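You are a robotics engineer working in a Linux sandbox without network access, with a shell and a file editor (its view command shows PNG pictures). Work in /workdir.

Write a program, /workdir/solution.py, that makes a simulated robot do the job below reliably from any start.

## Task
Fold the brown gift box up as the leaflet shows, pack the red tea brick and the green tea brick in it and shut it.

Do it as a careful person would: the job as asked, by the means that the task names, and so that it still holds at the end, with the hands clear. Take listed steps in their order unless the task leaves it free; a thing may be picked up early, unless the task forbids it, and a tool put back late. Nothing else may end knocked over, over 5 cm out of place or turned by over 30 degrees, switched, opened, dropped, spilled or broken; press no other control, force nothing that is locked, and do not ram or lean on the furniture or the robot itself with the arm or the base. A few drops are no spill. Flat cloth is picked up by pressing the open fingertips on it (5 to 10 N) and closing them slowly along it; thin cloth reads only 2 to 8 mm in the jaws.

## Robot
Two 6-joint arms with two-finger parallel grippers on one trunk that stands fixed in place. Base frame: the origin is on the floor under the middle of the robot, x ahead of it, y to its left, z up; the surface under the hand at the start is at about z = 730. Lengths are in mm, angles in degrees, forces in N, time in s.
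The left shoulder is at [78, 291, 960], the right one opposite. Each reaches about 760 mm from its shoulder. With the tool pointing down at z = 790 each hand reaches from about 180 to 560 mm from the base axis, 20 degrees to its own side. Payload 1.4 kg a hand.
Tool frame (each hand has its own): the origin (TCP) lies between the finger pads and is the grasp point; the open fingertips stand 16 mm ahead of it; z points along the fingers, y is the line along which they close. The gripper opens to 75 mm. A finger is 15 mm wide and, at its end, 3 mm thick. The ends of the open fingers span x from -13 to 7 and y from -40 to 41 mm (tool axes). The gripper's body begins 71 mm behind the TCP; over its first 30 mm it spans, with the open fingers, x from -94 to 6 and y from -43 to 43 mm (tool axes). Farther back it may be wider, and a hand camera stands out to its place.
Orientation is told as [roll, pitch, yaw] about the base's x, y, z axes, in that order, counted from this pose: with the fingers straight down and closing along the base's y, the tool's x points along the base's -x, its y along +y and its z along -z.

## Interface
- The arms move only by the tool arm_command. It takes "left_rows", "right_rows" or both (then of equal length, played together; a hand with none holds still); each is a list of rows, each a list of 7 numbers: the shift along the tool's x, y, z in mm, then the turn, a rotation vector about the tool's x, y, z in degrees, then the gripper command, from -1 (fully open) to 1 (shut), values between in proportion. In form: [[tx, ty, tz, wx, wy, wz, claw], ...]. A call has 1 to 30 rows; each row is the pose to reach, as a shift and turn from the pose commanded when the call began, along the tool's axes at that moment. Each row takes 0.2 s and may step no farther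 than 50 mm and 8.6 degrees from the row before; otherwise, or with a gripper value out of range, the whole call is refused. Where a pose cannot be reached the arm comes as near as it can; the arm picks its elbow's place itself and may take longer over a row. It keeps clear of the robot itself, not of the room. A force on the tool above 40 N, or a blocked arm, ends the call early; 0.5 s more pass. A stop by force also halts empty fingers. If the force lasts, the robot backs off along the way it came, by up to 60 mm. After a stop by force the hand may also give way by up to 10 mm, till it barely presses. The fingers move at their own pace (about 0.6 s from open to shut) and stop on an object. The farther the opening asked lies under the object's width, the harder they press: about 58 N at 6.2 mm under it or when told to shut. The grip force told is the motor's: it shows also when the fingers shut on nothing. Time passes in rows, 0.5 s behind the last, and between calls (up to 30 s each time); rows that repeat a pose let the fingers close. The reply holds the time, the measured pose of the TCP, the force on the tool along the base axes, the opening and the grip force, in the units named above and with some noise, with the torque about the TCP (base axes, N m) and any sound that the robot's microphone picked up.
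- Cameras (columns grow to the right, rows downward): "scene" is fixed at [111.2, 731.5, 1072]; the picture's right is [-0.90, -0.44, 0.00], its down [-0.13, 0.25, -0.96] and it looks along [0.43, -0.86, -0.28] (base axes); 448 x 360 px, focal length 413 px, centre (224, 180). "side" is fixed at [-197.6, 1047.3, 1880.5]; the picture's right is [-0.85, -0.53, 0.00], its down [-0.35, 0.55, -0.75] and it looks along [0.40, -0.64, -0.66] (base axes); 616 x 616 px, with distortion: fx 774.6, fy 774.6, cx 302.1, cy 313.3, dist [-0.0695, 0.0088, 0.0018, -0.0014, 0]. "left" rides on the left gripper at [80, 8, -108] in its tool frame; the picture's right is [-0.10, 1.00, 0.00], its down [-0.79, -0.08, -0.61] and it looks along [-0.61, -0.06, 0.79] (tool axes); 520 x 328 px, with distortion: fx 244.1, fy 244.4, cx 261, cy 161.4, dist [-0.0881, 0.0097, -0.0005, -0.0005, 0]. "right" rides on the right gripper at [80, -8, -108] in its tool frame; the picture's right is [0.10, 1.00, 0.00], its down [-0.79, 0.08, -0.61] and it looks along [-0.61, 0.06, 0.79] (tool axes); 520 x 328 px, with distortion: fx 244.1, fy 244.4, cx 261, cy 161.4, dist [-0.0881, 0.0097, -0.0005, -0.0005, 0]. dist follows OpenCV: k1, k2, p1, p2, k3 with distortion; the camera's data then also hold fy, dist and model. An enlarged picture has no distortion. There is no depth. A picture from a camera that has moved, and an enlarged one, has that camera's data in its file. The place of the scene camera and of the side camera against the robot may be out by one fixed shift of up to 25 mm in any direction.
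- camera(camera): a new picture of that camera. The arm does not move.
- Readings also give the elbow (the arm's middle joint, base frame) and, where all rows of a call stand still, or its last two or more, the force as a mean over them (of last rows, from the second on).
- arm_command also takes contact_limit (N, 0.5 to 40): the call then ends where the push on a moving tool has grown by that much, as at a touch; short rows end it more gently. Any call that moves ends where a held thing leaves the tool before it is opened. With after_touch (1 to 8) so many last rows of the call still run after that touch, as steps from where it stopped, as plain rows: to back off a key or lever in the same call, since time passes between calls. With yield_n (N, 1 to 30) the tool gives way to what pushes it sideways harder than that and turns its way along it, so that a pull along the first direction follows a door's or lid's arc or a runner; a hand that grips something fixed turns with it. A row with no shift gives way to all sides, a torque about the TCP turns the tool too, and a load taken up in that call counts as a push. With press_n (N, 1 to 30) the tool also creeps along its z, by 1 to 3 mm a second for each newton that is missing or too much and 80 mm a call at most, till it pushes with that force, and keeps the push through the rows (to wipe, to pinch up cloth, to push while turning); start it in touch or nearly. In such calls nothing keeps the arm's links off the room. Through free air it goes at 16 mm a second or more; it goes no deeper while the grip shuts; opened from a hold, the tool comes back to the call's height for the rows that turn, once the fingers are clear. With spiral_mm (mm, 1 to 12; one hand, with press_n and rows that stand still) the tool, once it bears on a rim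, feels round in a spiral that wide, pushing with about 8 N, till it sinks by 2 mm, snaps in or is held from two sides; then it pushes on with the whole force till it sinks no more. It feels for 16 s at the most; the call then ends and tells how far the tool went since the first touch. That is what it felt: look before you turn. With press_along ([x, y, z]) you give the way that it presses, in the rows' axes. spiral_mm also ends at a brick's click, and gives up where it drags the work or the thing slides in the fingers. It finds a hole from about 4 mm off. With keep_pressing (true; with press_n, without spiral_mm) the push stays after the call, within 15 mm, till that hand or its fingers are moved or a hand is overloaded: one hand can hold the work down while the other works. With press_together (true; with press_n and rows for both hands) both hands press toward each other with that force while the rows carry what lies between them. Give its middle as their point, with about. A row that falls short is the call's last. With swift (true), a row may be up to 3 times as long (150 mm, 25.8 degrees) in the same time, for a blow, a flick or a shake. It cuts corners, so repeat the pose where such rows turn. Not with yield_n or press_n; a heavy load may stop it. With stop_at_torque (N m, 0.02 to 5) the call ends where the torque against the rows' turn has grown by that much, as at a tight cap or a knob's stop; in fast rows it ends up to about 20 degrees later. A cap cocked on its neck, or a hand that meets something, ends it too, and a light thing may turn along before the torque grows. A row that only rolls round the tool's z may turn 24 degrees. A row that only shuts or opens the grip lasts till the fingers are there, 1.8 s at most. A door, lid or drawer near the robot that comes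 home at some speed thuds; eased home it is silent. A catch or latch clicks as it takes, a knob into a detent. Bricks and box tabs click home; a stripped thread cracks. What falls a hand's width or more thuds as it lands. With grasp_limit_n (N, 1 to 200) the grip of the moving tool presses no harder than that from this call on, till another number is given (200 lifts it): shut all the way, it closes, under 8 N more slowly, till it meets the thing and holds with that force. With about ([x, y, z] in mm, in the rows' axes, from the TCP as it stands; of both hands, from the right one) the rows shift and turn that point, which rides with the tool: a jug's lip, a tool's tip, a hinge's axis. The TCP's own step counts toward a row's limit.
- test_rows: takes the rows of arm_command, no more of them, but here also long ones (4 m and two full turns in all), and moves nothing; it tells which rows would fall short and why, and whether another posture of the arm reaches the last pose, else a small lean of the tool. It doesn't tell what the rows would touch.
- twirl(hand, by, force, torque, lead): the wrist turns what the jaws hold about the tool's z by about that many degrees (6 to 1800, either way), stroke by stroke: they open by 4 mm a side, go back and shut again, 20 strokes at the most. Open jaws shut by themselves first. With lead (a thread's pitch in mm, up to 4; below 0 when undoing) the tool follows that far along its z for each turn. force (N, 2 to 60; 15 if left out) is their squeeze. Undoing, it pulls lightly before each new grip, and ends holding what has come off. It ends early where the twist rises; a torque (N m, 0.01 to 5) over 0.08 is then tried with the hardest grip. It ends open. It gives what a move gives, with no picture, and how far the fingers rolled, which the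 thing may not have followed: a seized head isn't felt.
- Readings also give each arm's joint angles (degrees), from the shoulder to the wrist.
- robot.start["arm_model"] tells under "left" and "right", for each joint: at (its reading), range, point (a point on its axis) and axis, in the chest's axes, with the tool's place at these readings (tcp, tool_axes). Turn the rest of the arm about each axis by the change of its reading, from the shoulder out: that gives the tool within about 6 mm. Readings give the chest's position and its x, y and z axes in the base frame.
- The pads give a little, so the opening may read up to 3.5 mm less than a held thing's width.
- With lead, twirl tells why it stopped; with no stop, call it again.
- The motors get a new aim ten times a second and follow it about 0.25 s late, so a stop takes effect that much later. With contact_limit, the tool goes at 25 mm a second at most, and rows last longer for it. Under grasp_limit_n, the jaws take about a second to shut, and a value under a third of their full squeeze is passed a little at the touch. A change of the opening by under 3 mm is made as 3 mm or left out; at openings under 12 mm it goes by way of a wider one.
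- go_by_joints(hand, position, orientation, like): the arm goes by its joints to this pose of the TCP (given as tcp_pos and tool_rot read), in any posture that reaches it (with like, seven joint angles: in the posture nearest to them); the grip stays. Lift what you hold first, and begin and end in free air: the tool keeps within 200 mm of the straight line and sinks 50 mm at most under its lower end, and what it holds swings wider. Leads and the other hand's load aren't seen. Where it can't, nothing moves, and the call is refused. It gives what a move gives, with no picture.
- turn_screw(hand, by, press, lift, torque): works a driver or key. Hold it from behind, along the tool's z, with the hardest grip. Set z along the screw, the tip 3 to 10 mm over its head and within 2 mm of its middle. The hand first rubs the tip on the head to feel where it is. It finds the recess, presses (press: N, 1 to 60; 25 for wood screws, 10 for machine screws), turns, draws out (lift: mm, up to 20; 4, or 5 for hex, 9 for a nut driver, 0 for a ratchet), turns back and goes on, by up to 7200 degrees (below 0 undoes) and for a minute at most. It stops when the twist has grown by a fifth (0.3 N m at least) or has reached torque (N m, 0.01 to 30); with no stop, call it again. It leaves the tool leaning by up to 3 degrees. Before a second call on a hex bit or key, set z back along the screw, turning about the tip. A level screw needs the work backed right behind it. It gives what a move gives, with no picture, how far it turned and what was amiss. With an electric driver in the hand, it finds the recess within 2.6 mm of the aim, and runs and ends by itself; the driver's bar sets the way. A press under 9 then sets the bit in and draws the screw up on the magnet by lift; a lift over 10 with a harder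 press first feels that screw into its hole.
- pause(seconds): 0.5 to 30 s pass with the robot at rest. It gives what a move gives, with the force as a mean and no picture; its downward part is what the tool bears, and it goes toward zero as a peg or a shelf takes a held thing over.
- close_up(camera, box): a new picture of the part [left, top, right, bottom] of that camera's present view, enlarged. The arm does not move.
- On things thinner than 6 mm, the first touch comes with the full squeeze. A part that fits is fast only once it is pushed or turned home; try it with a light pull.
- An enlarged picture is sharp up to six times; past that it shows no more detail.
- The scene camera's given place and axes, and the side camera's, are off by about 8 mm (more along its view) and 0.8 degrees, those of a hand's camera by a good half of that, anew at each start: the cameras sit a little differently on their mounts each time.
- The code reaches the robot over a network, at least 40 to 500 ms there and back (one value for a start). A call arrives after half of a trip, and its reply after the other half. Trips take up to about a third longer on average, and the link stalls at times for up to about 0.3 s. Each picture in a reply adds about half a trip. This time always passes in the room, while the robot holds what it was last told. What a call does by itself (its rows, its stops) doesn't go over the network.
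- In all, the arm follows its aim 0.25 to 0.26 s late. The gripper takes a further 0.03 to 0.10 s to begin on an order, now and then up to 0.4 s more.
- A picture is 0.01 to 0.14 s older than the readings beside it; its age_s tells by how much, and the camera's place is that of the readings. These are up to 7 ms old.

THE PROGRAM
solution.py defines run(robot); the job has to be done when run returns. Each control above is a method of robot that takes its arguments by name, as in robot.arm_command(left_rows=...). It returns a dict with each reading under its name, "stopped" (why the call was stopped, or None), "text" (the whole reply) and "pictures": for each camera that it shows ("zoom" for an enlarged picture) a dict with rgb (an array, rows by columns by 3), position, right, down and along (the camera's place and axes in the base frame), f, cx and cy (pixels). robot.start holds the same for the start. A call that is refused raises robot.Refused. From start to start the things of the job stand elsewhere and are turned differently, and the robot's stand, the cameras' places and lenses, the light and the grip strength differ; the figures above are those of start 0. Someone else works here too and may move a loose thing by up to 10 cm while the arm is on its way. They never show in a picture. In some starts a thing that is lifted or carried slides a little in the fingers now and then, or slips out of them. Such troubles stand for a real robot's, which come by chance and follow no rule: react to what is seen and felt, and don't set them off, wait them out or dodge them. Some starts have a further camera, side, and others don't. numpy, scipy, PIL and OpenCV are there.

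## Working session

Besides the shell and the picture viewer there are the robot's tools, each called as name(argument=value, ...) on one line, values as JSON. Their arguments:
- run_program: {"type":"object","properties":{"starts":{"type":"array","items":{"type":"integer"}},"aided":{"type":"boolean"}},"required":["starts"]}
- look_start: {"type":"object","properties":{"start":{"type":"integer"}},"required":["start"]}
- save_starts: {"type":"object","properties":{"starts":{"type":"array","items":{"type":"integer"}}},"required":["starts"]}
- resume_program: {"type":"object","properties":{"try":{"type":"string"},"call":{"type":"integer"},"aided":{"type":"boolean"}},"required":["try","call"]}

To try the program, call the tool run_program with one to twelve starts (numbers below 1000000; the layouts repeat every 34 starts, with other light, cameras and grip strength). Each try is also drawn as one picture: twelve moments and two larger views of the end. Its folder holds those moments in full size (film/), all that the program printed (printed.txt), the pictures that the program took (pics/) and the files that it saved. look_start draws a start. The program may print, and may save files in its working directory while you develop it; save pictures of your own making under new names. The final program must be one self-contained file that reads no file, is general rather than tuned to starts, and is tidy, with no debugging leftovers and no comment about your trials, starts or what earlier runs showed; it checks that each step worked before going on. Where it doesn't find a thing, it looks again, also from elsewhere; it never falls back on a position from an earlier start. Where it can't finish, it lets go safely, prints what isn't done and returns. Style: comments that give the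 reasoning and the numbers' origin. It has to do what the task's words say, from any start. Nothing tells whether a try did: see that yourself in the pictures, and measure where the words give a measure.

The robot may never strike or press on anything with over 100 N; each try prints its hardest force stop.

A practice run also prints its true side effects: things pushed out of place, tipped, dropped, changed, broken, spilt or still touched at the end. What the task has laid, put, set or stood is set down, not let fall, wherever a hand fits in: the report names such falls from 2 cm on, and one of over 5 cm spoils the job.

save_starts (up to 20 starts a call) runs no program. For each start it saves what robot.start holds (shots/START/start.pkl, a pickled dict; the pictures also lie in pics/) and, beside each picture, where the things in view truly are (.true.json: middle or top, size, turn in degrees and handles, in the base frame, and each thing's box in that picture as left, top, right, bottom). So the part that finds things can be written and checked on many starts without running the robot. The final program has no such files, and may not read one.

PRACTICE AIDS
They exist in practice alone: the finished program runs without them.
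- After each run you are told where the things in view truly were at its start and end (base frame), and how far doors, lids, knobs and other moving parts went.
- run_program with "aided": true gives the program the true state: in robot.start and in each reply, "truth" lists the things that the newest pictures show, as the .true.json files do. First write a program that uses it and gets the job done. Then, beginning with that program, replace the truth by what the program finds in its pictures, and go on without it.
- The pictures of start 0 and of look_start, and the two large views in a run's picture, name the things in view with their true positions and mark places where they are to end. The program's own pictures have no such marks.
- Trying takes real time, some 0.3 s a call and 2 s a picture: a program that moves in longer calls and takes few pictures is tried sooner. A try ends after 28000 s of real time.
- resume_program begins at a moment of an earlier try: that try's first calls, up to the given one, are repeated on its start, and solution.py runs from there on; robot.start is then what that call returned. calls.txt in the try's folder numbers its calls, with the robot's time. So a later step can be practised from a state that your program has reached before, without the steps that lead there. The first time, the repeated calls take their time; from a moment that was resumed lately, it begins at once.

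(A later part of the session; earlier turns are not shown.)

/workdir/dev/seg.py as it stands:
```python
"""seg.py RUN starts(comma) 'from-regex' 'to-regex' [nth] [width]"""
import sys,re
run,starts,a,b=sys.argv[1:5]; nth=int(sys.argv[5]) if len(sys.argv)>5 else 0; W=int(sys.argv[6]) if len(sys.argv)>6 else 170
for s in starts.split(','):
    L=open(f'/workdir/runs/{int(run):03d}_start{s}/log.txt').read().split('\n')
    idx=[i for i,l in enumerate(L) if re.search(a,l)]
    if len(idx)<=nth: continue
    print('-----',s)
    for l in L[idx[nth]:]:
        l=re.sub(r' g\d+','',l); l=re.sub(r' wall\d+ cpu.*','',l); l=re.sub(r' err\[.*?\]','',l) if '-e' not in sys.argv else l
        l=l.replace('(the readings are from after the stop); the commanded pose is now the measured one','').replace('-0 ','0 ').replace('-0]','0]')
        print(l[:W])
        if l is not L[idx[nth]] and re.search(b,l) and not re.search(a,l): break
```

```bash
cd /workdir; sed -n 281,584p src/f_work.py
```

```text
    """Grips an ear by its faces and twists it round its crease. A push would only bend the side inward."""
    IN = 62  # from this angle on, the rising wall pushes the ear farther in rather than jamming on it

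    def __init__(self, side, end):
        s, e = SIGN[side], 1 if end == 'back' else -1
        self.FAR = 148 if end == 'back' else 140
        self.name, self.side = f'{side} {end} ear', side + ' side'
        self.corner, self.out, self.inward = vec(63.2 * e, 81.5 * s, 0), e * X, -s * Y
        self.holds = holding_stances((190, -40 * s), -25 * s) + holding_stances((0, -33 * s), -90 * s, end == 'back')
        passes = (0, 60), (0, 17), (50, 17), (100, 17), (self.FAR, 17), (90, 60)
        self.stances = [Stance([self.at(angle, fin, lean, z) for angle, z in passes], 20, abs(lean) / 4 + (fin < 0),
                               grasp=(fin, lean)) for fin, lean in ((1, 0), (1, -10), (1, 10), (-1, -5), (-1, -14))]

    def at(self, angle, fin, lean, z):
        """The tool pose on the ear at `angle`; fin is 1 if the fingers' fin points away from the crease."""
        way = cos(angle) * self.out + sin(angle) * self.inward
        axes = np.c_[-fin * way, np.cross(Z, fin * way), -Z] @ rot(Y, lean)
        return tool_at(self.corner + (30 if fin > 0 else 39) * way + z * Z, axes)

    def do(self):
        rig, world = self.rig, self.world

        def at(angle, z=17):
            return self.placed(self.at(angle, *self.stance.grasp, z))

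        self.hold_down(26)
        first = max(world.angle(self.name), 0) / 2
        rig.travel(self.hand, at(first, 60), 54)
        rig.look(self.hand)
        self.go(at(first), step=12)
        self.grip_card(50)
        self.go(*map(at, np.linspace(first, self.FAR, 22)), turn=8, hold=3)
        st('ear far', f1(self.tool()[:3, 3] - (inv(world.box()) @ at(self.FAR))[:3, 3]))
        rig.wait(5)
        if not rig.has_card(self.hand):
            raise Again('the ear has slipped out')
        world.expect(self.name, 80, 4)
        world.loosen(Tracker.BOX, 3, 1.5)
        self.go(*map(at, np.linspace(self.FAR, 80, 9)), (at(80), 24), at(80), at(80), at(80, 60),
                step=15, turn=8.2, loose=True, grasp_limit_n=200)
        rig.look(self.hand)
        self.let_up()
        st('ear done')
        if world.angle(self.name) < self.IN:
            raise Again('the ear has sprung back')


FRONT = planar(-66.6, 0, -90)


def front_shapes(*angles):
    return [dict(zip(('front wall', 'wall top', 'inner wall'), shape)) for shape in itertools.product(*angles)]


class FrontEdge(Panel):
    """Pinches the inner wall's edge off the table, so that a finger gets under it."""
    inside, roll = 2, 27  # the inner fingertip stands on the narrow wall top

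    def __init__(self):
        super().__init__('inner wall', [planar(-112.3, 0, -90)], 37.4)
        for stance in self.stances:  # the finger's fin must pass between the ears
            stance.crease.frame = stance.crease.frame @ planar(-15 * stance.crease.flip, 0, 0)

    def passes(self, crease):
        return [crease.tool(5, 0, self.roll, 22), crease.tool(5, 0, 0, 22), crease.tool(0, 70, 0)]

    def do(self):
        for _ in range(6):
            self.approach(self.pinch)
            if self.pinch():
                return
        raise Again('the inner wall does not come off the table')


class FrontUp(Panel):
    """Ploughs under the raised edge, lifts the front wall, and creases the fold at its top.

    Rolled over uncreased, that fold gives too late: the inner wall ends too high for its slots.
    """

    def __init__(self):
        super().__init__('front wall', [FRONT], 83.1)
        for stance in self.stances:
            stance.crease.frame = stance.crease.frame @ planar(-12 * stance.crease.flip, 0, 0)
        self.holds = holding_stances((35, 25), 0) + holding_stances((35, -25), 0)
        self.shapes = front_shapes((0, 14, 30, 45), (0, 25, 54), (0, 14))

    def passes(self, crease):
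        return [crease.tool(y, z, self.BITE - 90, -18) for y, z in ((-95, 3), (-95, 30), (-35, 55))] + [
            crease.tool(-39, 3, 20), crease.tool(-32, 80, 0)]

    def creased(self):
        """Uncreased, the two folds rest at 35 degrees together at the most; creased, at 60 or more."""
        return self.world.angle('wall top') + self.world.angle('inner wall') > 50

    def lift(self):
        """Takes the edge between the jaws and bends the front wall up. Returns the height that the table reads."""
        rig, crease, roll, width, table = self.rig, self.stance.crease, self.BITE - 90, 36, vec(0, 0)
        edge = carry(inv(FRONT) @ panel_frames(self.world.angles())['inner wall'], (-149.7, 0, 0))[1:]
        first = np.degrees(np.arctan2(edge[1], -edge[0]))

        def under(angle, reach, force=0):
            return self.placed(crease.tool(*(on_panel(angle, reach) + table), roll, -width / 2), force * X)

        if edge[1] < 3:
            rig.done.discard('inner wall')
            raise Again('the inner wall lies flat')
        if edge[1] < 25:  # the lower pad's end goes in half way between the table and the edge
            table, gap = self.feel_table(width), max(0.45 * first - 1, 0.5)
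            self.go(under(gap + 2, 94), under(gap, 92), step=4)
            offset = rig.settle(self.hand, under(gap, 92))
            self.go(shifted(under(gap, 74), offset), shifted(under(gap + 8, 68), offset), step=4, hold=0)
        else:
            self.go(*[self.placed(crease.tool(*(edge + out * vec(sin(roll), cos(roll))), roll)) for out in (25, -12)], step=8)
        st('ploughed', f1(edge))
        self.go(*[under(angle, 64, angle / 16) for angle in np.linspace(min(first + 8, 72), 72, 6)], step=8, hold=5)
        st('raised')
        return table[1]

    def crease_top(self, table):
        """The inner fingertip lays the front wall flat again while the outer finger folds the rest up against it.

        The outer fingertip stands on the table, so that the inner one cannot slide down the sloping wall.
        """
        rig, crease = self.rig, self.stance.crease

        def astride(y, roll, width, force):
            return self.placed(crease.tool(y, CARD + table, roll, -width / 2), -force * Z), width

        def clamped(roll, force=15):
            return self.placed(crease.tool(-38, CARD + table, roll), -force * Z)

        self.go(astride(-57, -35, 32, 0), step=7, hold=0, loose=True)
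        st('deep', f1(crease.where(self.tool(), rig.width(self.hand) / 2) - (0, table)))
        self.go(astride(-57, -24, 29, 7), astride(-57, -12, 27, 13), astride(-57, 0, 26, 18), step=4, turn=3, hold=2, loose=True)
        st('bent', f1(crease.where(self.tool(), rig.width(self.hand) / 2) - (0, table)))
        self.go(astride(-52, 0, 21, 17), astride(-47, 0, 16, 16), (clamped(0), 0), step=3, hold=5, loose=True, grasp_limit_n=45)
        st('clamped', f1(crease.where(self.tool()) - (0, table)))
        held = rig.has_card(self.hand)
        if held:
            self.go(clamped(20), turn=4, hold=15, loose=True)
            st('creased', f1(crease.where(self.tool()) - (0, table)))
        for name, angle in front_shapes([16], [54 if held else 25], [14])[0].items():
            self.world.expect(name, angle, 6 if held else 14)
        self.go(*[clamped(-12, 4)] * held, (clamped(-12, 4), 36), clamped(-12, 4),
                *[self.placed(crease.tool(*tip)) for tip in ((-34, 25, -5), (-30, 80, 0))], step=12, loose=True, grasp_limit_n=200)

    def do(self):
        self.hold_down(22)
        self.rig.travel(self.hand, self.lower_pad((-105, 30), 36), 36, clear=25)
        self.rig.look(self.hand, self.shapes)
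        if not self.creased():
            self.crease_top(self.lift())
            self.rig.look(self.hand, self.shapes)
        self.let_up()
        st('front up')
        if not self.creased():
            raise Again('the fold at the top of the front wall is not creased')


class FrontRoll(Work):
    """Stands the front wall up with the outer finger and rolls the inner wall down with the inner one."""
    name = 'tabs'
    LEAN, WIDE = -42, 64
    clicks = 0  # how many had been heard when the wall was last seen down

    def __init__(self):
        creases = [Crease(FRONT, flip, lean) for flip in (1, -1) for lean in (0, -10, 10, -20, 20)]
        self.stances = [Stance([self.behind(c, 10, 20), self.behind(c, 90)] + [self.over(c, 55), self.at(c, 100)[0], c.tool(4, 3, 0)],
                               45, abs(c.lean) / 4, crease=c) for c in creases]
        # The nearer the other hand stands, the less the box tips.
        self.holds = sum((holding_stances((x, y), 0, cost=(x - 25) / 10) for x in (25, 45) for y in (30, -30)), [])
        self.shapes = front_shapes([88], [83], [98]) + front_shapes((52, 32, 14), (48, 25), (62, 38, 14))

    def behind(self, crease, angle, back=0):
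        """The pose with the outer finger behind the top of the front wall."""
        tip = on_panel(angle, 31, -1.4) if angle > 90 + self.LEAN else (
            on_panel(angle, 39, -1.4) + 8 * vec(-sin(self.LEAN), -cos(self.LEAN)))
        return crease.tool(tip[0] - back, max(tip[1], 2.5), self.LEAN, -self.WIDE / 2)

    @staticmethod
    def over(crease, width):
        """The pose from which the inner fingertip comes down on the inner wall's face, past its edge."""
        return crease.tool(-1.4, 33, -53, -width / 2)

    @staticmethod
    def at(crease, turn):
        """Pose and opening with the inner wall turned so far from straight up, the front wall upright."""
        top, reach = min(turn - 12, 88), np.interp(turn, (90, 120, 147), (25, 31, 37))
        y, z = (vec(0, 40.4) + 6.7 * vec(sin(top), cos(top)) + reach * vec(sin(turn), cos(turn))
                + CARD / 2 * vec(-cos(turn), sin(turn)))
        roll = np.interp(turn, (62, 90, 135, 147), (-42, -27, -6, 0))
        width = (y + CARD / 2) / cos(roll)
        return crease.tool(y, z, roll, width / 2), width

    def clicked(self):
        """Each of the two tabs clicks as it goes in, and again if it comes out."""
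        return (self.rig.clicks - self.clicks) % 4 == 2

    def roll(self, felt):
        """The outer finger stands the wall against the ears; the inner one folds the inner wall down.

        The push eases before that: past 110 degrees, the ears would stand under the inner wall and block it.
        """
        rig, crease, stop = self.rig, self.stance.crease, 12

        def outer():
            return crease.where(self.tool(), -rig.width(self.hand) / 2)

        def pushing(M, force):
            return self.placed(shifted(M, felt), force)

        def at(turn):
            M, width = self.at(crease, turn)
            inward, down = (np.interp(turn, (62, 95, 147), force) for force in ((6, 3.5, 4), (0, 7, 7)))
            return pushing(M, (inward, 0, -down)), width

        angles = np.linspace(self.world.angle('front wall'), 90, 9)
        self.go(*[pushing(self.behind(crease, angle), stop * angle / 90 * X) for angle in angles], step=6, hold=4)
        st('stood', stop, f1(outer()), f1(felt))
        self.go(*[(pushing(self.over(crease, width), 8 * X), width) for width in (self.WIDE, 55, 47, 47)], step=4, turn=3, hold=0)
        st('over', f1(crease.where(self.tool(), rig.width(self.hand) / 2)), f1(outer()))
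        self.go(at(62), step=4, turn=3, hold=1, loose=True)
        st('ready', f1(crease.where(self.tool(), rig.width(self.hand) / 2)), f1(outer()))
        self.go(*map(at, np.linspace(65, 147, 14)), step=4, turn=3, hold=1, loose=True)
        st('turn147', f1(crease.where(self.tool(), rig.width(self.hand) / 2)), f1(outer()))

    def lock(self, felt):
        """A hard squeeze brings the tabs over their slots. In a light one, the pads then wipe the inner wall down."""
        rig, crease, grip = self.rig, self.stance.crease, 14

        def down(width, above, force=0):
            return self.placed(shifted(crease.tool(-1.4, CARD + above, 0, -width / 2), felt), (5, 0, -force))

        self.go((down(30, 3, 4), 30), step=3, loose=True)
        st('down')
        self.go(down(30, 8), (down(26, 8), 0), down(9, 8), step=2.5, hold=4, loose=True, grasp_limit_n=45)
        st('squeezed', f1(crease.where(self.tool())))
        opening = min(rig.width(self.hand), 9) - 0.2
        for wanted in (14, 16, 10, 20, 12):
            opening += (grip - wanted) / 18  # on the doubled wall, the grip grows by 18 N for each mm asked
            self.go((down(18, 8), 18), down(18, 10), down(18, 10), (down(9, 10), opening), step=4, hold=3, loose=True, grasp_limit_n=200)
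            grip = rig.reply[self.hand + '_grasp_force']
            st('eased', round(opening, 1), f1(crease.where(self.tool())))
            self.go(*[down(9, 0, 25)] * 5, down(9, 0, 6), step=2.5, loose=True)
            st('wiped', f1(crease.where(self.tool())))
            if self.clicked():
                break
        self.go((self.placed(crease.tool(3, 10, 0)), 40), hold=2, loose=True, grasp_limit_n=200)
        st('opened')
        self.go(self.placed(crease.tool(3, 60, 0)), step=15, loose=True)

    def do(self):
        rig, world, crease = self.rig, self.world, self.stance.crease
        self.hold_down(22)
        rig.travel(self.hand, self.placed(crease.tool(-58, 60, self.LEAN, -self.WIDE / 2)), self.WIDE)
        rig.look(self.hand, self.shapes)
        if world.angle('front wall') < 80:
            self.clicks = rig.clicks
        felt = self.touch(crease.tool(-54, 2, self.LEAN, -self.WIDE / 2)) * Z
        self.roll(felt)
        self.lock(felt)
        for name, angle in (self.shapes[0] if self.clicked() else self.shapes[1]).items():
            world.expect(name, angle, 3 if self.clicked() else 10)
        rig.look(self.hand, self.shapes)
        if not self.clicked() and world.angle('front wall') > 80:  # the tabs stand on their slots' edges
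            top = crease.tool(4.5, 42, 0)
            self.go((self.placed(shifted(top, 12 * Z)), 0))
            top = shifted(top, self.touch(top) * Z)
            self.go(self.placed(top, -24 * Z), step=2.5, hold=3)
            st('pressed')
            self.go(self.placed(shifted(top, 20 * Z)), step=10)
        self.let_up()
        st('rolled')
        if not self.clicked() or world.angle('front wall') < 80:
            raise Again('the front wall does not lock')
        for name, angle in self.shapes[0].items():
            world.expect(name, angle, 2)


BACK = planar(66.7, 0, 90)


class Lid(Work):
    """What raising the back wall and shutting the lid have in common: a push on the lid's outer face."""
    creases = [Crease(BACK, flip, lean) for flip in (1, -1) for lean in (0, -10, 10, -20, 20)]
    wall, turn = 0, 0  # the back wall's angle at rest, and the lid's against the table

    def point(self, turn, reach, off=0.0):
        """(y, z) of a point `reach` along the lid, which has turned so far from lying flat.

        The back wall has the longer lever, so it stands upright when the lid is 20 degrees past that.
        """
        wall = np.interp(turn, (self.turn, max(110, self.turn + 50)), (self.wall, 90))
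        return on_panel(wall, 39) + on_panel(turn, reach, off) - on_panel(0, 0)

    def behind(self, crease, turn, back=0.0):
        """The pose with the shut fingers behind the lid's end."""
        if turn < 65:  # the lid's end rides on the finger's back, which thickens by 0.17 mm for each mm
            end = self.point(turn, 122.6, -1.4)
            under = np.clip((end[1] - 7) / sin(55), 0, 30)
            tip = end + under * vec(cos(55), -sin(55)) - (2.5 + 0.17 * under) * vec(sin(55), cos(55))
        else:
            tip = self.point(turn, 92, -np.interp(turn, (65, 180), (4.5, 2.7)))
```

```bash
cd /workdir; cat src/d_rig.py src/e_plan.py
```

```text
# ---------------------------------------------------------------- moving and looking
PLATFORM = (vec(-200, -400, 865), vec(165, 400, 925))  # the slab that carries the arms
REST = {hand: tool_at((290, 430 * SIGN[hand], 880), rot(Z, 15 * SIGN[hand]) @ DOWN) for hand in HANDS}
OPEN = 75.0
LOWER = 2.7  # how much sooner the fingertips touch down than pictures tell
PATIENCE = 3000  # s; about twice what the job takes


class Stuck(Exception):
    """The job cannot go on."""


    """A piece of work has gone wrong: the hands back off, look, and plan it anew."""


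def rows_between(here, goal, step, turn):
    """Poses from here to goal, at most `step` mm and `turn` degrees apart."""
    count = max(np.linalg.norm(goal[:3, 3] - here[:3, 3]) / step,
                np.degrees(np.linalg.norm(rotvec(here[:3, :3].T @ goal[:3, :3]))) / turn, 1)
    return [between(here, goal, t) for t in np.linspace(0, 1, int(np.ceil(count)) + 1)[1:]]


def room_gap(balls, far):
    """Least gap of each posture to the robot's platform and to the leaflet, which leans back from x = far."""
    platform = np.linalg.norm(np.maximum(np.maximum(PLATFORM[0] - balls, balls - PLATFORM[1]), 0), axis=-1)
    leaflet = (far - balls[..., 0]) * cos(20) + (balls[..., 2] - TABLE) * sin(20)
    return (np.minimum(platform, leaflet) - RADII).min(-1)


class Rig:
    """The robot, moved by true poses: the tracker's error estimates are taken out of each command."""

    def __init__(self, robot):
        self.robot, self.reply, self.world = robot, robot.start, Tracker()
        self.command = {hand: self.read(hand) for hand in HANDS}
        self.opening = {hand: self.width(hand) for hand in HANDS}
        self.wanted, self.looked_from = dict(self.command), dict(self.command)
        self.mount = dict.fromkeys(HANDS)
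        self.tint, self.near, self.far, self.clicks, self.done = {}, 200.0, 620.0, 0, set()
        self.deadline = robot.start['time'] + PATIENCE

    def read(self, hand):
        turn = Rotation.from_euler('xyz', self.reply[hand + '_tool_rot'], degrees=True).as_matrix()
        return pose(turn @ DOWN, self.reply[hand + '_tcp_pos'])

    def true(self, hand, M=None):
        M = self.read(hand) if M is None else M
        R, d = self.world.error(hand)
        return pose(R @ M[:3, :3], M[:3, 3] + d + (R - np.eye(3)) @ lever(M[:3, :3]) - LOWER * Z)

    def told(self, hand, M):
        """The inverse of `true`, also for a stack of poses."""
        (R, d), M = self.world.error(hand), M.copy()
        M[..., :3, :3] = R.T @ M[..., :3, :3]
        M[..., :3, 3] -= d + lever(M[..., :3, :3]) @ (R - np.eye(3)).T - LOWER * Z
        return M

    def aim(self, hand):
        return self.true(hand, self.command[hand])

    def width(self, hand):
        return self.reply[hand + '_gripper_width']

    def force(self, hand):
        return vec(*self.reply.get(hand + '_mean force', self.reply[hand + '_ft_force']))

    def balls(self, hand):
        return arm_balls(hand, self.true(hand), self.width(hand))[1]

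    def play(self, hand, path, loose=False, beside=None, **options):
        """Plays a list of (pose to command, opening).

        With `loose` the hand holds nothing, so it goes on where the robot thinks that it has lost something.
        `beside` is a true pose to which the other hand moves meanwhile.
        """
        other, ramp, stops = OTHER[hand], 5, 0
        if beside is not None:
            self.wanted[other], ramp = self.told(other, beside), min(len(path), 30)
        while path:
            part = {hand: path[:30]}
            if self.wanted[other] is not self.command[other]:  # also after a stop, which takes its press away
                part[other] = [(between(self.command[other], self.wanted[other], min(1, (i + 1) / ramp)),
                                self.opening[other]) for i in range(max(ramp, len(part[hand])))]
                part[hand] += part[hand][-1:] * (ramp - len(part[hand]))
            rows = {arm + '_rows': [self._row(arm, *step) for step in steps] for arm, steps in part.items()}
            try:
                self.note(self.robot.arm_command(**rows, **options))
            except self.robot.Refused as refusal:
                raise Again(str(refusal))
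            why = re.search(r'(?:stopped in|as the arm can:) row (\d+).*', self.reply['text'])
            if not (why or self.reply['stopped']):
                self.command[hand], self.opening[hand] = part[hand][-1]
                self.command[other], self.wanted[hand] = self.wanted[other], self.command[hand]
                path = path[30:]
                continue
            done, stops = min(int(why[1]) if why else 1, len(path)), stops + 1
            why = why[0] if why else str(self.reply['stopped'])
            self.command = {arm: self.read(arm) for arm in HANDS}
            self.wanted[hand], self.opening[hand] = self.command[hand], path[done - 1][1]
            short = re.search(r'short by ([\d.]+) mm and ([\d.]+) deg', why)
            if stops > 6 or not (short and max(map(float, short.groups())) < 6 or loose and 'left the tool' in why):
                self.wanted = dict(self.command)
                raise Again(why)
            if short and done == len(path):
                return
            goal, opening = path[min(done, len(path) - 1)]
            path = [(M, opening) for M in rows_between(self.command[hand], goal, 12, 6)] + path[done + 1:]

    def _row(self, hand, M, opening):
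        M = inv(self.command[hand]) @ M
        claw = float(np.clip(1 - 2 * opening / OPEN, -1, 1))
        return [*M[:3, 3].tolist(), *np.degrees(rotvec(M[:3, :3])).tolist(), claw]

    def listen(self, reply):
        self.clicks += sum(line.count('click') for line in reply['text'].split('\n') if line.startswith('heard'))
        return reply

    def note(self, reply):
        self.reply = self.listen(reply)

    def wait(self, seconds):
        self.note(self.robot.pause(seconds=seconds))

    def go(self, hand, *way, step=25, turn=6, hold=1, **options):
        """Straight moves through true poses, each alone or paired with a jaw opening; step and turn per row."""
        here, opening, path = self.command[hand], self.opening[hand], []
        for goal in way:
            goal, opening = goal if isinstance(goal, tuple) else (goal, opening)
            goal = self.told(hand, goal)
            path += [(M, opening) for M in rows_between(here, goal, step, turn)]
            here = goal
        self.play(hand, path + path[-1:] * hold, **options)

    def grip(self, hand, opening, limit=200, rows=4):
        self.go(hand, (self.aim(hand), opening), hold=rows, grasp_limit_n=limit)

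    def has_card(self, hand):
        """The pads give, so one layer of card reads about 2 mm; more, and it lies at a slant."""
        return 1.0 < self.width(hand) < 4.5

    def settle(self, hand, M, offset=(0, 0, 0), push=(0, 0, 0)):
        """Friction leaves the arm short of its aim. Makes that up and returns the offset that it took."""
        offset = vec(*offset)
        for _ in range(2):
            short = M[:3, 3] - self.true(hand)[:3, 3]
            if np.linalg.norm(short) < 0.8:
                break
            offset = np.clip(offset + 0.8 * short, -12, 12)
            self.go(hand, shifted(loaded(hand, M, push), offset), step=4)
        return offset

    def _route(self, hand, goal, clear):
        """A way by the joints, with the shoulder lifting the arm over what stands on the table."""
        start, end = solve_arm(hand, self.command[hand])[0], solve_arm(hand, goal)[0]
        t = np.linspace(0, 1, 61)
        onward, arch = np.clip((t - 0.1) / 0.8, 0, 1), np.clip(np.minimum(t, 1 - t) / 0.2, 0, 1)
        other, card, best = self.balls(OTHER[hand]), cKDTree(self.world.rim()[0]), None
        for lift in range(0, 36, 5):
            joints = start + np.outer(onward, end - start) - np.outer(arch, vec(0, lift, 0, 0, 0, 0))
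            poses = np.array([forward(hand, q)[0] for q in joints])
            balls = arm_balls(hand, poses, OPEN)[1]
            height = (balls[..., 2] - RADII).min(-1) - TABLE
            floor = np.minimum(clear, np.interp(t, (0, 0.2, 0.8, 1), (height[0] - 2, clear, clear, height[-1] - 2)))
            gaps = np.min([room_gap(balls, self.far), gap_between(balls, other), (card.query(balls)[0] - RADII).min(-1)], 0)
            margin = min((height - floor).min(), (gaps - min(15, gaps[0] - 2, gaps[-1] - 2)).min())
            if best is None or margin > best[0]:
                best = margin, poses
            if margin >= 0:
                break
        return best

    def travel(self, hand, M, opening=None, clear=60):
        """Takes the hand through free air to M, `clear` mm above the table on the way."""
        opening = self.opening[hand] if opening is None else opening
        goal = self.told(hand, M)
        margin, poses = self._route(hand, goal, clear)
        log('  route', hand, round(margin)) if margin < 0 else 0
        path, last = [], self.command[hand]
        for this, ahead in zip(poses, poses[1:]):
            turn = np.degrees(np.linalg.norm(rotvec(last[:3, :3].T @ ahead[:3, :3])))
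            if turn > 8.3 or np.linalg.norm(ahead[:3, 3] - last[:3, 3]) > 40:
                path.append(this)
                last = this
        way = [(self.true(hand, this), opening) for this in path] + [(M, opening)]
        self.go(hand, *way, step=45, turn=8.4, hold=2)
        self.realign(hand)

    def realign(self, hand):
        """Rows are steps from the robot's own aim, which a stop may have moved. In free air, where friction
        leaves the hand 5 mm off at the most, a greater gap shows this, and a move by the joints sets it right."""
        aim = self.command[hand]
        off = inv(aim) @ self.read(hand)
        if np.linalg.norm(off[:3, 3]) > 6 or np.degrees(np.linalg.norm(rotvec(off[:3, :3]))) > 2.5:
            turn = Rotation.from_matrix(aim[:3, :3] @ DOWN).as_euler('xyz', degrees=True)
            with suppress(self.robot.Refused):
                self.note(self.robot.go_by_joints(hand=hand, position=aim[:3, 3].tolist(), orientation=turn.tolist(),
                                                  like=self.reply[hand + '_joint angles']))
            st('realigned', hand, f1(off[:3, 3]), f1(np.degrees(rotvec(off[:3, :3]))), f1(self.read(hand)[:3, 3] - aim[:3, 3]))

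    def rest(self, hand):
        if np.linalg.norm(self.command[hand][:3, 3] - REST[hand][:3, 3]) > 40:
            self.travel(hand, REST[hand], OPEN)

    def back_off(self, hand):
        """Lets go and draws the hand back along its fingers, where nothing can be in their way."""
        here = self.true(hand)
        if here[2, 3] < TABLE + 150:
            opening = min(self.width(hand) + 14, OPEN) if self.width(hand) > 1 else 0
            with suppress(Again):
                self.go(hand, (here, opening), hold=3, loose=True, grasp_limit_n=200)
            with suppress(Again):
                self.go(hand, shifted(here, 10 * Z - 55 * here[:3, 2]), step=10, loose=True)

    def picture(self, viewer):
        picture = Picture(self.listen(self.robot.camera(camera=viewer))['pictures'][viewer], viewer)
        if viewer in HANDS:
            tool, before = self.read(viewer), self.looked_from[viewer]
            picture.place, picture.pivot = picture.place @ self.mount[viewer], tool[:3, 3] - lever(tool[:3, :3])
            picture.hide_fingers(tool, self.width(viewer))
            # The hand's error changes with its posture, by some mm and a degree or two at most.
            mm = np.linalg.norm(tool[:3, 3] - before[:3, 3])
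            deg = np.degrees(np.linalg.norm(rotvec(before[:3, :3].T @ tool[:3, :3])))
            self.world.wander(viewer, min(0.5 + mm / 80 + deg / 25, 4), min(0.1 + deg / 60, 1.5))
            self.looked_from[viewer] = tool
        for hand in HANDS:
            if hand != viewer:
                picture.hide_balls(self.world.camera(picture), self.balls(hand))
        if viewer not in self.tint:
            self.tint[viewer] = picture.table_tint()
        picture.sort_colours(self.tint[viewer])
        self.last_picture = picture
        return picture

    def calibrate(self, hand):
        """Finds how the hand's camera sits on its mount, from the fingertips that it sees. Returns a score."""
        picture = Picture(self.robot.close_up(camera=hand, box=[150, 70, 370, 209])['pictures']['zoom'], hand)
        tool, score = fit_fingertips(picture, self.read(hand), self.width(hand))
        return inv(picture.place) @ self.read(hand) @ inv(tool), score

    def look(self, viewer, shapes=()):
        """Brings the tracker up to date from one picture; `shapes` are other crease angles that the box may have."""
        picture, was = self.picture(viewer), self.world.box()
        met = self.world.follow(picture, shapes)
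        moved = inv(was) @ self.world.box()
        if met <= Tracker.LOST or np.linalg.norm(moved[:2, 3]) > 25 or abs(heading(moved)) > 12:
            raise Again('the box is not where it was')
        self.world.check_ears(picture)
        return met


# ---------------------------------------------------------------- choosing how to stand
GOOD, ENOUGH = 7, 4  # margins for choosing a new place for the box, and for leaving it where it lies


class Stance:
    """One way to do a piece of work: its settings, and the tool poses (box frame) that it passes."""

    def __init__(self, poses, width, cost=0.0, **settings):
        self.poses, self.width, self.cost = np.array(poses), width, cost
        self.__dict__.update(settings)


def margins(hand, stance, boxes, rig):
    """For each box pose, how far the stance keeps from joint limits (degrees) and from the room (mm)."""
    poses = boxes[:, None] @ stance.poses
    slack, balls = arm_balls(hand, poses, stance.width, rig.told(hand, poses))
    return np.minimum(np.minimum(slack, room_gap(balls, rig.far) / 2).min(1), 15) - stance.cost, balls


def choose(work, box, rig):
    """The best (margin, hand, stance, stance of the holding hand) for the box where it lies."""
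    def ranked(stances, hand):
        found = [(*margins(hand, stance, box[None], rig), stance) for stance in stances]
        return sorted(((m[0], hand, stance, balls[0]) for m, balls, stance in found), key=lambda f: -f[0])

    if not work.stances:  # it does not depend on where the box lies
        return 15, work.hands[0], None, None
    workers = sorted(sum((ranked(work.stances, hand) for hand in work.hands), []), key=lambda f: -f[0])
    if not work.holds:
        return (*workers[0][:3], None)
    holders, best = {hand: ranked(work.holds, hand) for hand in HANDS}, (-999, *workers[0][1:3], work.holds[0])
    for margin, hand, stance, balls in workers:
        for held, _, hold, hold_balls in holders[OTHER[hand]]:
            if min(margin, held) <= max(best[0], -5):
                break
            both = min(margin, held, work.gap(balls, hold_balls) / 2 - stance.cost - hold.cost)
            if both > best[0]:
                best = both, hand, stance, hold
    return best


def within_room(rig, boxes):
    """The box poses at which the box, as folded now, keeps within the room that the blank had."""
    P = box_corners(rig.world.angles()) @ np.swapaxes(boxes[:, :3, :3], 1, 2) + boxes[:, None, :3, 3]
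    return boxes[(P[..., 0].max(1) < rig.far - 12) & (P[..., 0].min(1) > rig.near - 70) & (boxes[:, 0, 3] > rig.near + 50)
                 & (abs(P[..., 1]).max(1) < 345)]


def promise(work, boxes, rig):
    """Like choose's margin for many box poses at once, but without the gap between the two arms."""
    def best(hand, stances, among):
        found = np.full(len(boxes), -99.0)
        for stance in stances:
            slack = solve_arm(hand, rig.told(hand, boxes[among, None] @ stance.poses))[1].min(1)
            better = np.flatnonzero(among)[np.minimum(slack, 15) - stance.cost > np.maximum(found[among], 0)]
            found[better] = np.maximum(found[better], margins(hand, stance, boxes[better], rig)[0])
        return found

    each = {hand: best(hand, work.stances, work.suits(boxes, rig)) for hand in work.hands}
    if work.holds:
        each = {hand: np.minimum(found, best(OTHER[hand], work.holds[::1 + len(work.holds) // 40], found > 0)) for hand, found in each.items()}
    return np.max(list(each.values()), 0)


def best_station(rig, steps, handle):
    """The place for the box at which the arms can do most of the next steps, each a list of works."""
    grid = itertools.product(range(320, 521, 10), range(-160, 161, 40), range(0, 360, 15))
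    boxes, here = within_room(rig, np.array([planar(*place, TABLE) for place in grid])), rig.world.box()
    boxes = boxes[promise(handle, boxes, rig) > ENOUGH + 1]
    turn = abs(wrap(np.degrees(np.arctan2(boxes[:, 1, 0], boxes[:, 0, 0])) - heading(here)))
    effort = turn / 60 + np.linalg.norm(boxes[:, :2, 3] - here[:2, 3], axis=1) / 200

    def scores(among, rate):
        score, going = -effort[among], np.ones(len(among), bool)
        for index, step in enumerate(steps):
            found = np.full((len(step), len(among)), -99.0)
            found[:, going] = [rate(work, boxes[among[going]]) for work in step]
            if index == 0:
                score += np.minimum(found.max(0), max(GOOD, step[0].least) + 4) * 4
            score += np.where(found > GOOD, np.minimum(found, GOOD + 5), 0).sum(0)
            going &= (found > GOOD).all(0)
            if not going.any():
                break
        return score

    def in_full(work, boxes):
        return [choose(work, box, rig)[0] if work.suits(box, rig) else -99 for box in boxes]

    likely, found = np.argsort(-scores(np.arange(len(boxes)), lambda work, boxes: promise(work, boxes, rig)))[:240], []
    while len(found) < len(likely) and max(found, default=0) < 4 * GOOD:
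        found += list(scores(likely[len(found):len(found) + 40], in_full))
    return boxes[likely[np.argmax(found)]]


def ways_to(rig, goal):
    """Rows of box poses from where it lies to goal, turning about its middle and keeping off the leaflet.

    The first is the straight one; the others swing out toward the robot's middle, or turn the long way round.
    """
    here, corners = rig.world.box(), box_corners(rig.world.angles())
    middle = pose(p=(corners.min(0) + corners.max(0)) / 2 * (1, 1, 0))
    limit = max(rig.far - 12, carry(here, corners)[:, 0].max())
    start, end, turn = (here @ middle)[:2, 3], (goal @ middle)[:2, 3], wrap(heading(goal) - heading(here))
    for turn, swing in itertools.product((turn, turn - np.copysign(360, turn))[:1 + (abs(turn) > 100)], (0, 1)):
        out = swing * (vec(410, 0) - (start + end) / 2)
        way = [planar(*(start + t * (end - start) + np.sin(np.pi * t) * out), heading(here) + t * turn, TABLE) @ inv(middle)
               for t in np.linspace(0, 1, 21)]
        yield np.array([shifted(box, -X * max(0, carry(box, corners)[:, 0].max() - limit)) for box in way])
```

```bash
cd /workdir; cat src/g_pack.py; grep -n "st(\|log(\|mark(\|snap(" src/a_geom.py src/b_arm.py src/c_see.py; sed -n 1,40p src/a_geom.py; cat src/b_arm.py
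```

```text
# ---------------------------------------------------------------- the bricks
BRICK_HAND = {'red': 'left', 'green': 'right'}
GRASPS = [Stance([tool_at((0, 0, z), rot(Y, lean) @ DOWN) for z in (7, 70)], OPEN, abs(lean) / 5)
          for lean in (0, -12, 12, -24, 24)]
# The soft pads also bear a slight sideways lean, which gains 30 mm of reach.
GRASPS += [Stance([tool_at((0, 0, z), rot(X, side) @ rot(Y, lean) @ DOWN) for z in (9, 70)], OPEN, 5 + abs(lean) / 5)
           for lean in (0, -12, 12, -24, 24) for side in (-9, 9)]
SURE, ROUGH = 6, 16  # a sighting's greatest doubt to grasp by it, and to go for a closer look
BRICK_RIM = np.array([(x, y, 0) for x in (-42, -21, 0, 21, 42) for y in (-24, 24)], float)


def sightings(rig, pictures, colour):
    """(doubt, pose) for each blob of the brick's colour. The leaflet's drawings lie beyond `far`.

    The doubt is the outline's misfit in mm, and one more for each 100 mm that the camera stands aside.
    """
    found = []
    for picture in pictures:
        camera = rig.world.camera(picture)
        for M, misfit in (fit_brick(picture, camera, hull, TABLE + 1) for hull in picture.bricks[colour]):
            if 120 < M[0, 3] < rig.far:
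                found.append((misfit + np.linalg.norm((M - camera)[:2, 3]) / 100, M))
    log('  brick', colour, [(f0(M[:2, 3]), round(heading(M)), round(float(doubt), 1)) for doubt, M in found])
    return found


def best_sighting(found, most=SURE):
    doubt, M = min(found, key=lambda sighting: sighting[0], default=(np.inf, None))
    return M if doubt < most else None


def see_brick(rig, hand, colour):
    return best_sighting(sightings(rig, [rig.picture(hand)], colour))


def find_brick(rig, colour):
    """Looks for a brick from high above, over one part of the table after the other."""
    hand, found = BRICK_HAND[colour], []
    for x, y, turn in ((290, 300, 0), (290, 420, 25), (360, 140, -20), (380, 300, 0), (290, 150, -20), (230, 300, 0)):
        rig.travel(hand, tool_at((x, y * SIGN[hand], 960), rot(Z, turn * SIGN[hand]) @ DOWN), OPEN)
        found += sightings(rig, [rig.picture(hand), rig.picture('scene')], colour)
        if best_sighting(found) is not None:
            break
    if best_sighting(found, ROUGH) is None:
        raise Stuck(f'the {colour} brick is not in sight')
    return best_sighting(found, ROUGH)


def bring_brick(rig, colour, plan, arrive=lambda place: place):
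    """Carries a brick along the way that plan(brick) gives with the grasp, and sets it down at arrive(its end)."""
    hand = BRICK_HAND[colour]
    for attempt in range(8):
        if rig.bricks[colour] is None:
            rig.bricks[colour] = find_brick(rig, colour)
        grasp, way = plan(rig.bricks[colour])
        rig.bricks[colour] = None
        rig.travel(hand, way[0] @ grasp.poses[1], OPEN)
        found = sightings(rig, [rig.picture(hand)], colour)
        seen = best_sighting(found, SURE + attempt / 2)
        rig.bricks[colour] = best_sighting(found, ROUGH if attempt % 2 == 0 else SURE)
        if seen is None:
            continue
        if abs(wrap(heading(seen) - heading(way[0]))) > 90:
            seen = seen @ HALF_TURN
        if np.linalg.norm(seen[:2, 3] - way[0][:2, 3]) > 25 or abs(wrap(heading(seen) - heading(way[0]))) > 15:
            continue
        rig.go(hand, seen @ shifted(grasp.poses[0], 28 * Z), seen @ grasp.poses[0], step=12)
        rig.grip(hand, 0, 35)
        st('brick gripped')
        held = inv(seen) @ rig.true(hand)

        def holding():
            return abs(rig.width(hand) - BRICK[1]) < 6

        def set_down(place):
            goal = place @ held
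            rig.go(hand, shifted(goal, (rig.aim(hand)[2, 3] - goal[2, 3]) * Z), shifted(goal, 8 * Z), step=10, hold=0)
            rig.go(hand, shifted(goal, -3 * Z), step=3, hold=2)
            st('set down')
            rig.bricks[colour] = place if holding() else None

        rig.bricks[colour] = None
        try:
            if holding():
                rig.go(hand, *(way[1:-1] @ held), step=25, turn=8)
            if holding():
                set_down(arrive(way[-1]))
        except Again as trouble:
            log('  brick trouble', trouble)
            if holding():  # it is taken back the way it came
                nearest = np.linalg.norm((way[:-1] @ held - rig.true(hand))[:, :2, 3], axis=1).argmin()
                rig.go(hand, *(way[max(nearest, 1):0:-1] @ held), step=20, turn=8)
                set_down(seen)
                raise
        here = rig.true(hand)
        rig.go(hand, (here, 60), here, here, shifted(here, 70 * Z), loose=True, grasp_limit_n=200)
        if rig.bricks[colour] is not None:
            return
        log('  lost the brick')
        rig.bricks[colour] = see_brick(rig, hand, colour)
    raise Stuck(f'the {colour} brick cannot be carried')


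def brick_way(start, corners, goal, height):
    """Brick poses from start by way of the corners to goal. It has turned before it is half way."""
    points = np.array([start[:2, 3], *corners, goal[:2, 3]])
    gone = np.r_[0, np.cumsum(np.linalg.norm(np.diff(points, axis=0), axis=1))]
    poses = []
    for t in np.linspace(0, 1, 25):
        x, y = (np.interp(t * gone[-1], gone, points[:, i]) for i in (0, 1))
        poses.append(pose(between(start, goal, min(1, 3 * t))[:3, :3], (x, y, TABLE + height(x, y))))
    return np.array([start, *poses, goal]), gone[-1]


class Park(Work):
    """Sets a brick aside, so that the box can be turned and the hands can lean beside it."""

    def __init__(self, colour):
        self.name, self.colour, self.hands, self.stances = f'room where the {colour} brick lay', colour, (BRICK_HAND[colour],), ()

    def plan(self, brick):
        rig, found = self.rig, []
        goal = planar(np.clip(400, rig.near + 60, rig.far - 60), 440 * SIGN[self.hand], 20 * SIGN[self.hand], TABLE)
        for start, end in itertools.product((brick, brick @ HALF_TURN), (goal, goal @ HALF_TURN)):
            way = brick_way(start, [], end, lambda x, y: 14)[0]
            turn = abs(wrap(heading(end) - heading(start)))
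            found += [(margins(self.hand, grasp, way[::3], rig)[0].min() - turn / 90, grasp, way) for grasp in GRASPS]
        return max(found, key=lambda option: option[0])[1:]

    def do(self):
        bring_brick(self.rig, self.colour, self.plan)


class Pack(Work):
    """Sets a brick down in its half of the box, lengthwise from front to back."""

    def __init__(self, colour):
        self.name, self.colour, self.hands = colour + ' tea brick', colour, (BRICK_HAND[colour],)
        self.stances = []
        # With its fin toward the raised lid, the hand must lean away from it to clear the wings.
        for turn, grasp in ((180, GRASPS[0]), (0, GRASPS[1]), (0, GRASPS[3])):
            place = planar(2, 33 * SIGN[self.hands[0]], turn, CARD)
            self.stances.append(Stance(place @ grasp.poses, 55, grasp.cost, place=place, grasp=grasp))

    def suits(self, boxes, rig):
        """The raised lid must not stand between the brick and its place."""
        brick = rig.bricks[self.colour]
        brick = REST[self.hands[0]] if brick is None else brick
        return ((brick[:3, 3] - boxes[..., :3, 3]) * boxes[..., :3, 0]).sum(-1) < 60

    def plan(self, brick):
        """The best grasp and way into the box. It keeps low, but clears the 42 mm walls by what the arm may sag."""
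        rig, box = self.rig, self.world.box()
        card, other, found = cKDTree(self.world.rim()[0]), rig.balls(OTHER[self.hand]), []

        def low(x, y):
            x, y, _ = carry(inv(box), (x, y, 0))
            return np.interp(max(abs(x) - 67, abs(y) - 82), (75, 135), (62, 14))

        routes = [[], [(-130, 0)]] + [corners for y in (150, -150) for corners in ([(0, y)], [(230, y), (0, y)])]
        for stance, start, corners in itertools.product(self.stances, (brick, brick @ HALF_TURN), routes):
            way, length = brick_way(start, [carry(box, (*c, 0))[:2] for c in corners], box @ stance.place, low)
            margin, balls = margins(self.hand, Stance(stance.grasp.poses[:1], 55), way, rig)
            rim = BRICK_RIM @ np.swapaxes(way[2:-1, :3, :3], 1, 2) + way[2:-1, None, :3, 3]
            gaps = ((card.query(balls[1:-1])[0] - RADII).min() / 2, gap_between(balls[:, 0], other).min() / 2,
                    2 * card.query(rim)[0].min(), (way[:, 0, 3].min() - rig.near + 20) / 4)
            found.append((min(margin.min(), *gaps, 8) - length / 200 - stance.cost / 2, stance.grasp, way, corners))
        best = max(found, key=lambda option: option[0])
        log('  pack plan', round(best[0], 1), best[3:])
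        return best[1:3]

    def arrive(self, place):
        """Into the box the brick goes by a fresh look."""
        in_box = inv(self.world.box()) @ place
        self.rig.look(self.hand)
        return self.world.box() @ in_box

    def do(self):
        rig, world = self.rig, self.world
        for _ in range(3):
            bring_brick(rig, self.colour, self.plan, self.arrive)
            rig.look(self.hand)
            seen = best_sighting(sightings(rig, [rig.last_picture], self.colour))
            st('packed')
            if seen is None:  # the walls or the fingers hide too much of it; it was let go on the base
                return
            rig.bricks[self.colour] = seen
            rim = carry(inv(world.box()) @ seen, BRICK_RIM) * (1, SIGN[self.hand], 1)
            if -56 < rim[:, 0].min() and rim[:, 0].max() < 64 and 0 < rim[:, 1].min() and rim[:, 1].max() < 73:
                return
        raise Stuck(f'the {self.name} does not lie in its place')
src/c_see.py:44:        logs = np.log(blur(rgb, 0.8) + 6)
src/c_see.py:163:    corners = np.array(list(itertools.product((-0.48, 0.48), (-0.47, 0.47), (0.05, 0.95)))) * BRICK  # rounded
src/c_see.py:196:NAMES = list(PANELS)
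src/c_see.py:206:def cast(frames, origin, rays):
src/c_see.py:277:        own = np.array(list(self.frames().values()))[RIM_PANEL]
src/c_see.py:292:            keep[keep] = np.isinf(cast(frames, eye, (P + across * (depth * px / picture.f)[:, None] - eye)[keep]))
src/c_see.py:338:        uv = uv[np.isfinite(cast(self.frames(**dict(shape)), camera[:3, 3], picture.rays(camera, uv)))]
src/c_see.py:376:        seen = picture.shows(uv, depth) & (cast(frames, eye, P - eye) > 0.98)
src/c_see.py:410:                shadow = np.isfinite(cast(frames, eye, here + patch - eye)).reshape(2 * half + 1, -1)
import itertools
import re
from collections import Counter
from contextlib import suppress

import cv2
import numpy as np
from scipy.ndimage import map_coordinates
from scipy.optimize import least_squares
from scipy.spatial import cKDTree
from scipy.spatial.transform import Rotation

inv = np.linalg.inv
X, Y, Z = np.eye(3)


def vec(*a):
    return np.array(a, float)


def cos(deg):
    return np.cos(np.radians(deg))


def sin(deg):
    return np.sin(np.radians(deg))


def wrap(deg):
    return (deg + 180) % 360 - 180


def unit(v):
    return v / np.maximum(np.linalg.norm(v, axis=-1, keepdims=True), 1e-9)


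def rot(axis, deg):
    x, y, z = axis
    K = np.array([[0, -z, y], [z, 0, -x], [-y, x, 0]])
    return np.eye(3) + sin(deg) * K + (1 - cos(deg)) * K @ K
# ---------------------------------------------------------------- the arms
# Link lengths and joint ranges are those of robot.start["arm_model"]: a yaw joint, three
# parallel pitch joints, and two wrist joints that meet in one point.
HANDS = ('left', 'right')
SIGN = {'left': 1, 'right': -1}
OTHER = {'left': 'right', 'right': 'left'}
UPPER, FORE, LINK, ELBOW_BEND = 264.0, 252.2, 73.7, 13.8
WRIST = vec(-44, 0, -166.6)
JOINT_LOW = vec(-148, -88, -999, -88, 2, -118)
JOINT_HIGH = vec(173, 118, 175, 88, 178, 118)
STIFFNESS = vec(250, 400, 200, 25, 25, 8.5)  # N m / rad: motor torque over each joint's lag
DOWN = np.diag([-1.0, 1.0, -1.0])  # tool axes with the fingers straight down
TIP = 16.0  # the fingertips lie this far ahead of the TCP


def shoulder(hand):
    return vec(60, 300 * SIGN[hand], 960)


def tool_at(point, R, side=0.0):
    """The tool pose with axes R whose fingertip, `side` mm along the tool's y, is at point."""
    return pose(R, np.asarray(point, float) - R @ vec(0, side, TIP))


def lever(axes):
    """A hand's error is a turn about its wrist and a shift; the shift is counted at the TCP of an upright hand.

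    This is the arm by which the turn moves the TCP farther, so that a leaning hand's height errs more.
    """
    return -axes @ WRIST - WRIST[2] * Z


def solve_arm(hand, M):
    """Joint angles, slack (degrees to the nearest limit) and link points for a stack of tool poses."""
    R = M[..., :3, :3]
    wrist = M[..., :3, 3] + R @ WRIST
    d = wrist - shoulder(hand)
    out = unit(d * vec(1, 1, 0))
    across = np.cross(Z, out)
    pitch = np.arctan2((R[..., 2] * out).sum(-1), R[..., 2, 2]) % (2 * np.pi)
    link = np.sin(pitch)[..., None] * out + np.cos(pitch)[..., None] * Z
    normal = np.cross(across, link)
    top, root = wrist - LINK * link, shoulder(hand) + 20 * out
    r, u = ((top - root) * out).sum(-1), (top - root)[..., 2]
    span = np.hypot(r, u)
    bend = np.arccos(np.clip((span ** 2 - UPPER ** 2 - FORE ** 2) / (2 * UPPER * FORE), -1, 1))
    lift = np.arctan2(r, u) - np.arctan2(FORE * np.sin(bend), UPPER + FORE * np.cos(bend))
    q = np.degrees(np.stack([
        -SIGN[hand] * np.arctan2(d[..., 1], d[..., 0]), lift, bend, pitch - lift - bend,
        np.arcsin(np.clip((R[..., 2] * across).sum(-1), -1, 1)),
        np.arctan2((R[..., 1] * normal).sum(-1), (R[..., 0] * normal).sum(-1))], -1))
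    q = q + vec(0, 0, ELBOW_BEND, -ELBOW_BEND, 90, 0)
    slack = np.minimum(np.minimum(q - JOINT_LOW, JOINT_HIGH - q).min(-1), (UPPER + FORE - span) / 2)
    elbow = root + UPPER * (np.sin(lift)[..., None] * out + np.cos(lift)[..., None] * Z)
    return q, slack, np.stack([root, elbow, top, wrist, wrist - 55 * normal], -2)


def forward(hand, q):
    """Tool pose, joint axes and joint points for joint angles as solve_arm gives them."""
    out = vec(cos(q[0]), -SIGN[hand] * sin(q[0]), 0)
    across = np.cross(Z, out)

    def way(deg):
        return sin(deg) * out + cos(deg) * Z

    root = shoulder(hand) + 20 * out
    elbow = root + UPPER * way(q[1])
    top = elbow + FORE * way(q[1] + q[2] - ELBOW_BEND)
    link = way(q[1] + q[2] + q[3])
    wrist = top + LINK * link
    normal = np.cross(across, link)
    z = sin(q[4]) * link - cos(q[4]) * across
    x = cos(q[5]) * normal - sin(q[5]) * np.cross(z, normal)
    R = np.c_[x, np.cross(z, x), z]
    return (pose(R, wrist - R @ WRIST), np.array([-SIGN[hand] * Z, across, across, across, -normal, -z]),
            np.array([shoulder(hand), root, elbow, top, wrist, wrist]))


def loaded(hand, M, force):
    """What to command so that the soft arm rests at M while its fingertips push with force."""
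    if not np.any(force):
        return M
    q = solve_arm(hand, M)[0]
    rest, axes, points = forward(hand, q)
    torque = (axes * np.cross((carry(M, TIP * Z) - points) / 1000, force)).sum(1)
    return forward(hand, q + np.degrees(torque / STIFFNESS))[0] @ inv(rest) @ M


# The gripper as balls in the tool frame: x, y (for each side), z, radius, rides on a finger.
_GRIPPER = np.array([(x, s * y, z, r, s * rides) for s in (1, -1) for x, y, z, r, rides in (
    (-4, 2, -8, 11, 1), (-10, 5, -34, 16, 1), (-36, 5, -32, 14, 1), (-10, 9, -58, 16, 1), (-80, 9, -62, 16, 1),
    (-16, 20, -74, 23, 0), (-46, 20, -74, 23, 0), (-76, 20, -74, 23, 0))] + [
    (-45, 0, -115, 34, 0), (-45, 0, -150, 34, 0), (-45, 0, -180, 34, 0),
    (85, 0, -123, 25, 0), (45, 0, -120, 12, 0), (15, 0, -120, 12, 0)], float)
# The links as balls: weights of (shoulder, elbow, forearm's end, wrist, wrist motor), radius.
_LINKS = np.array([(0, 0, 0, 0, 1, 38), (0, 0, .5, .5, 0, 38), (0, 0, 1, 0, 0, 42), (0, .25, .75, 0, 0, 40),
                   (0, .5, .5, 0, 0, 40), (0, .75, .25, 0, 0, 40), (0, 1, 0, 0, 0, 50)], float)
RADII = np.r_[_GRIPPER[:, 3], _LINKS[:, 5]]


def arm_balls(hand, M, width, told=None):
    """Slack and ball centres (base frame) for a stack of tool poses, which the arm takes when told others."""
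    _, slack, points = solve_arm(hand, M if told is None else told)
    local = _GRIPPER[:, :3] + width / 2 * _GRIPPER[:, 4:] * Y
    gripper = local @ np.swapaxes(M[..., :3, :3], -1, -2) + M[..., None, :3, 3]
    return slack, np.concatenate([gripper, _LINKS[:, :5] @ points], -2)


def gap_between(a, b):
    """Least gap between each arm posture of the stack a and all postures of the stack b."""
    b, rb = b.reshape(-1, 3), np.tile(RADII, b.size // (3 * len(RADII)))
    d = np.sqrt(np.maximum((a * a).sum(-1)[..., None] + (b * b).sum(-1) - 2 * a @ b.T, 0))
    return (d - RADII[:, None] - rb).min((-1, -2))
```

```bash
cd /workdir; ls runs/ | tail -3; python3 dev/seg.py 57 109,111,113,117 'WORK front wall' 'mark tabs' 1 200 | cut -c1-200 | grep -v "look \|  #" | head -170
```

```text
057_start131
057_start133
057_start135
```

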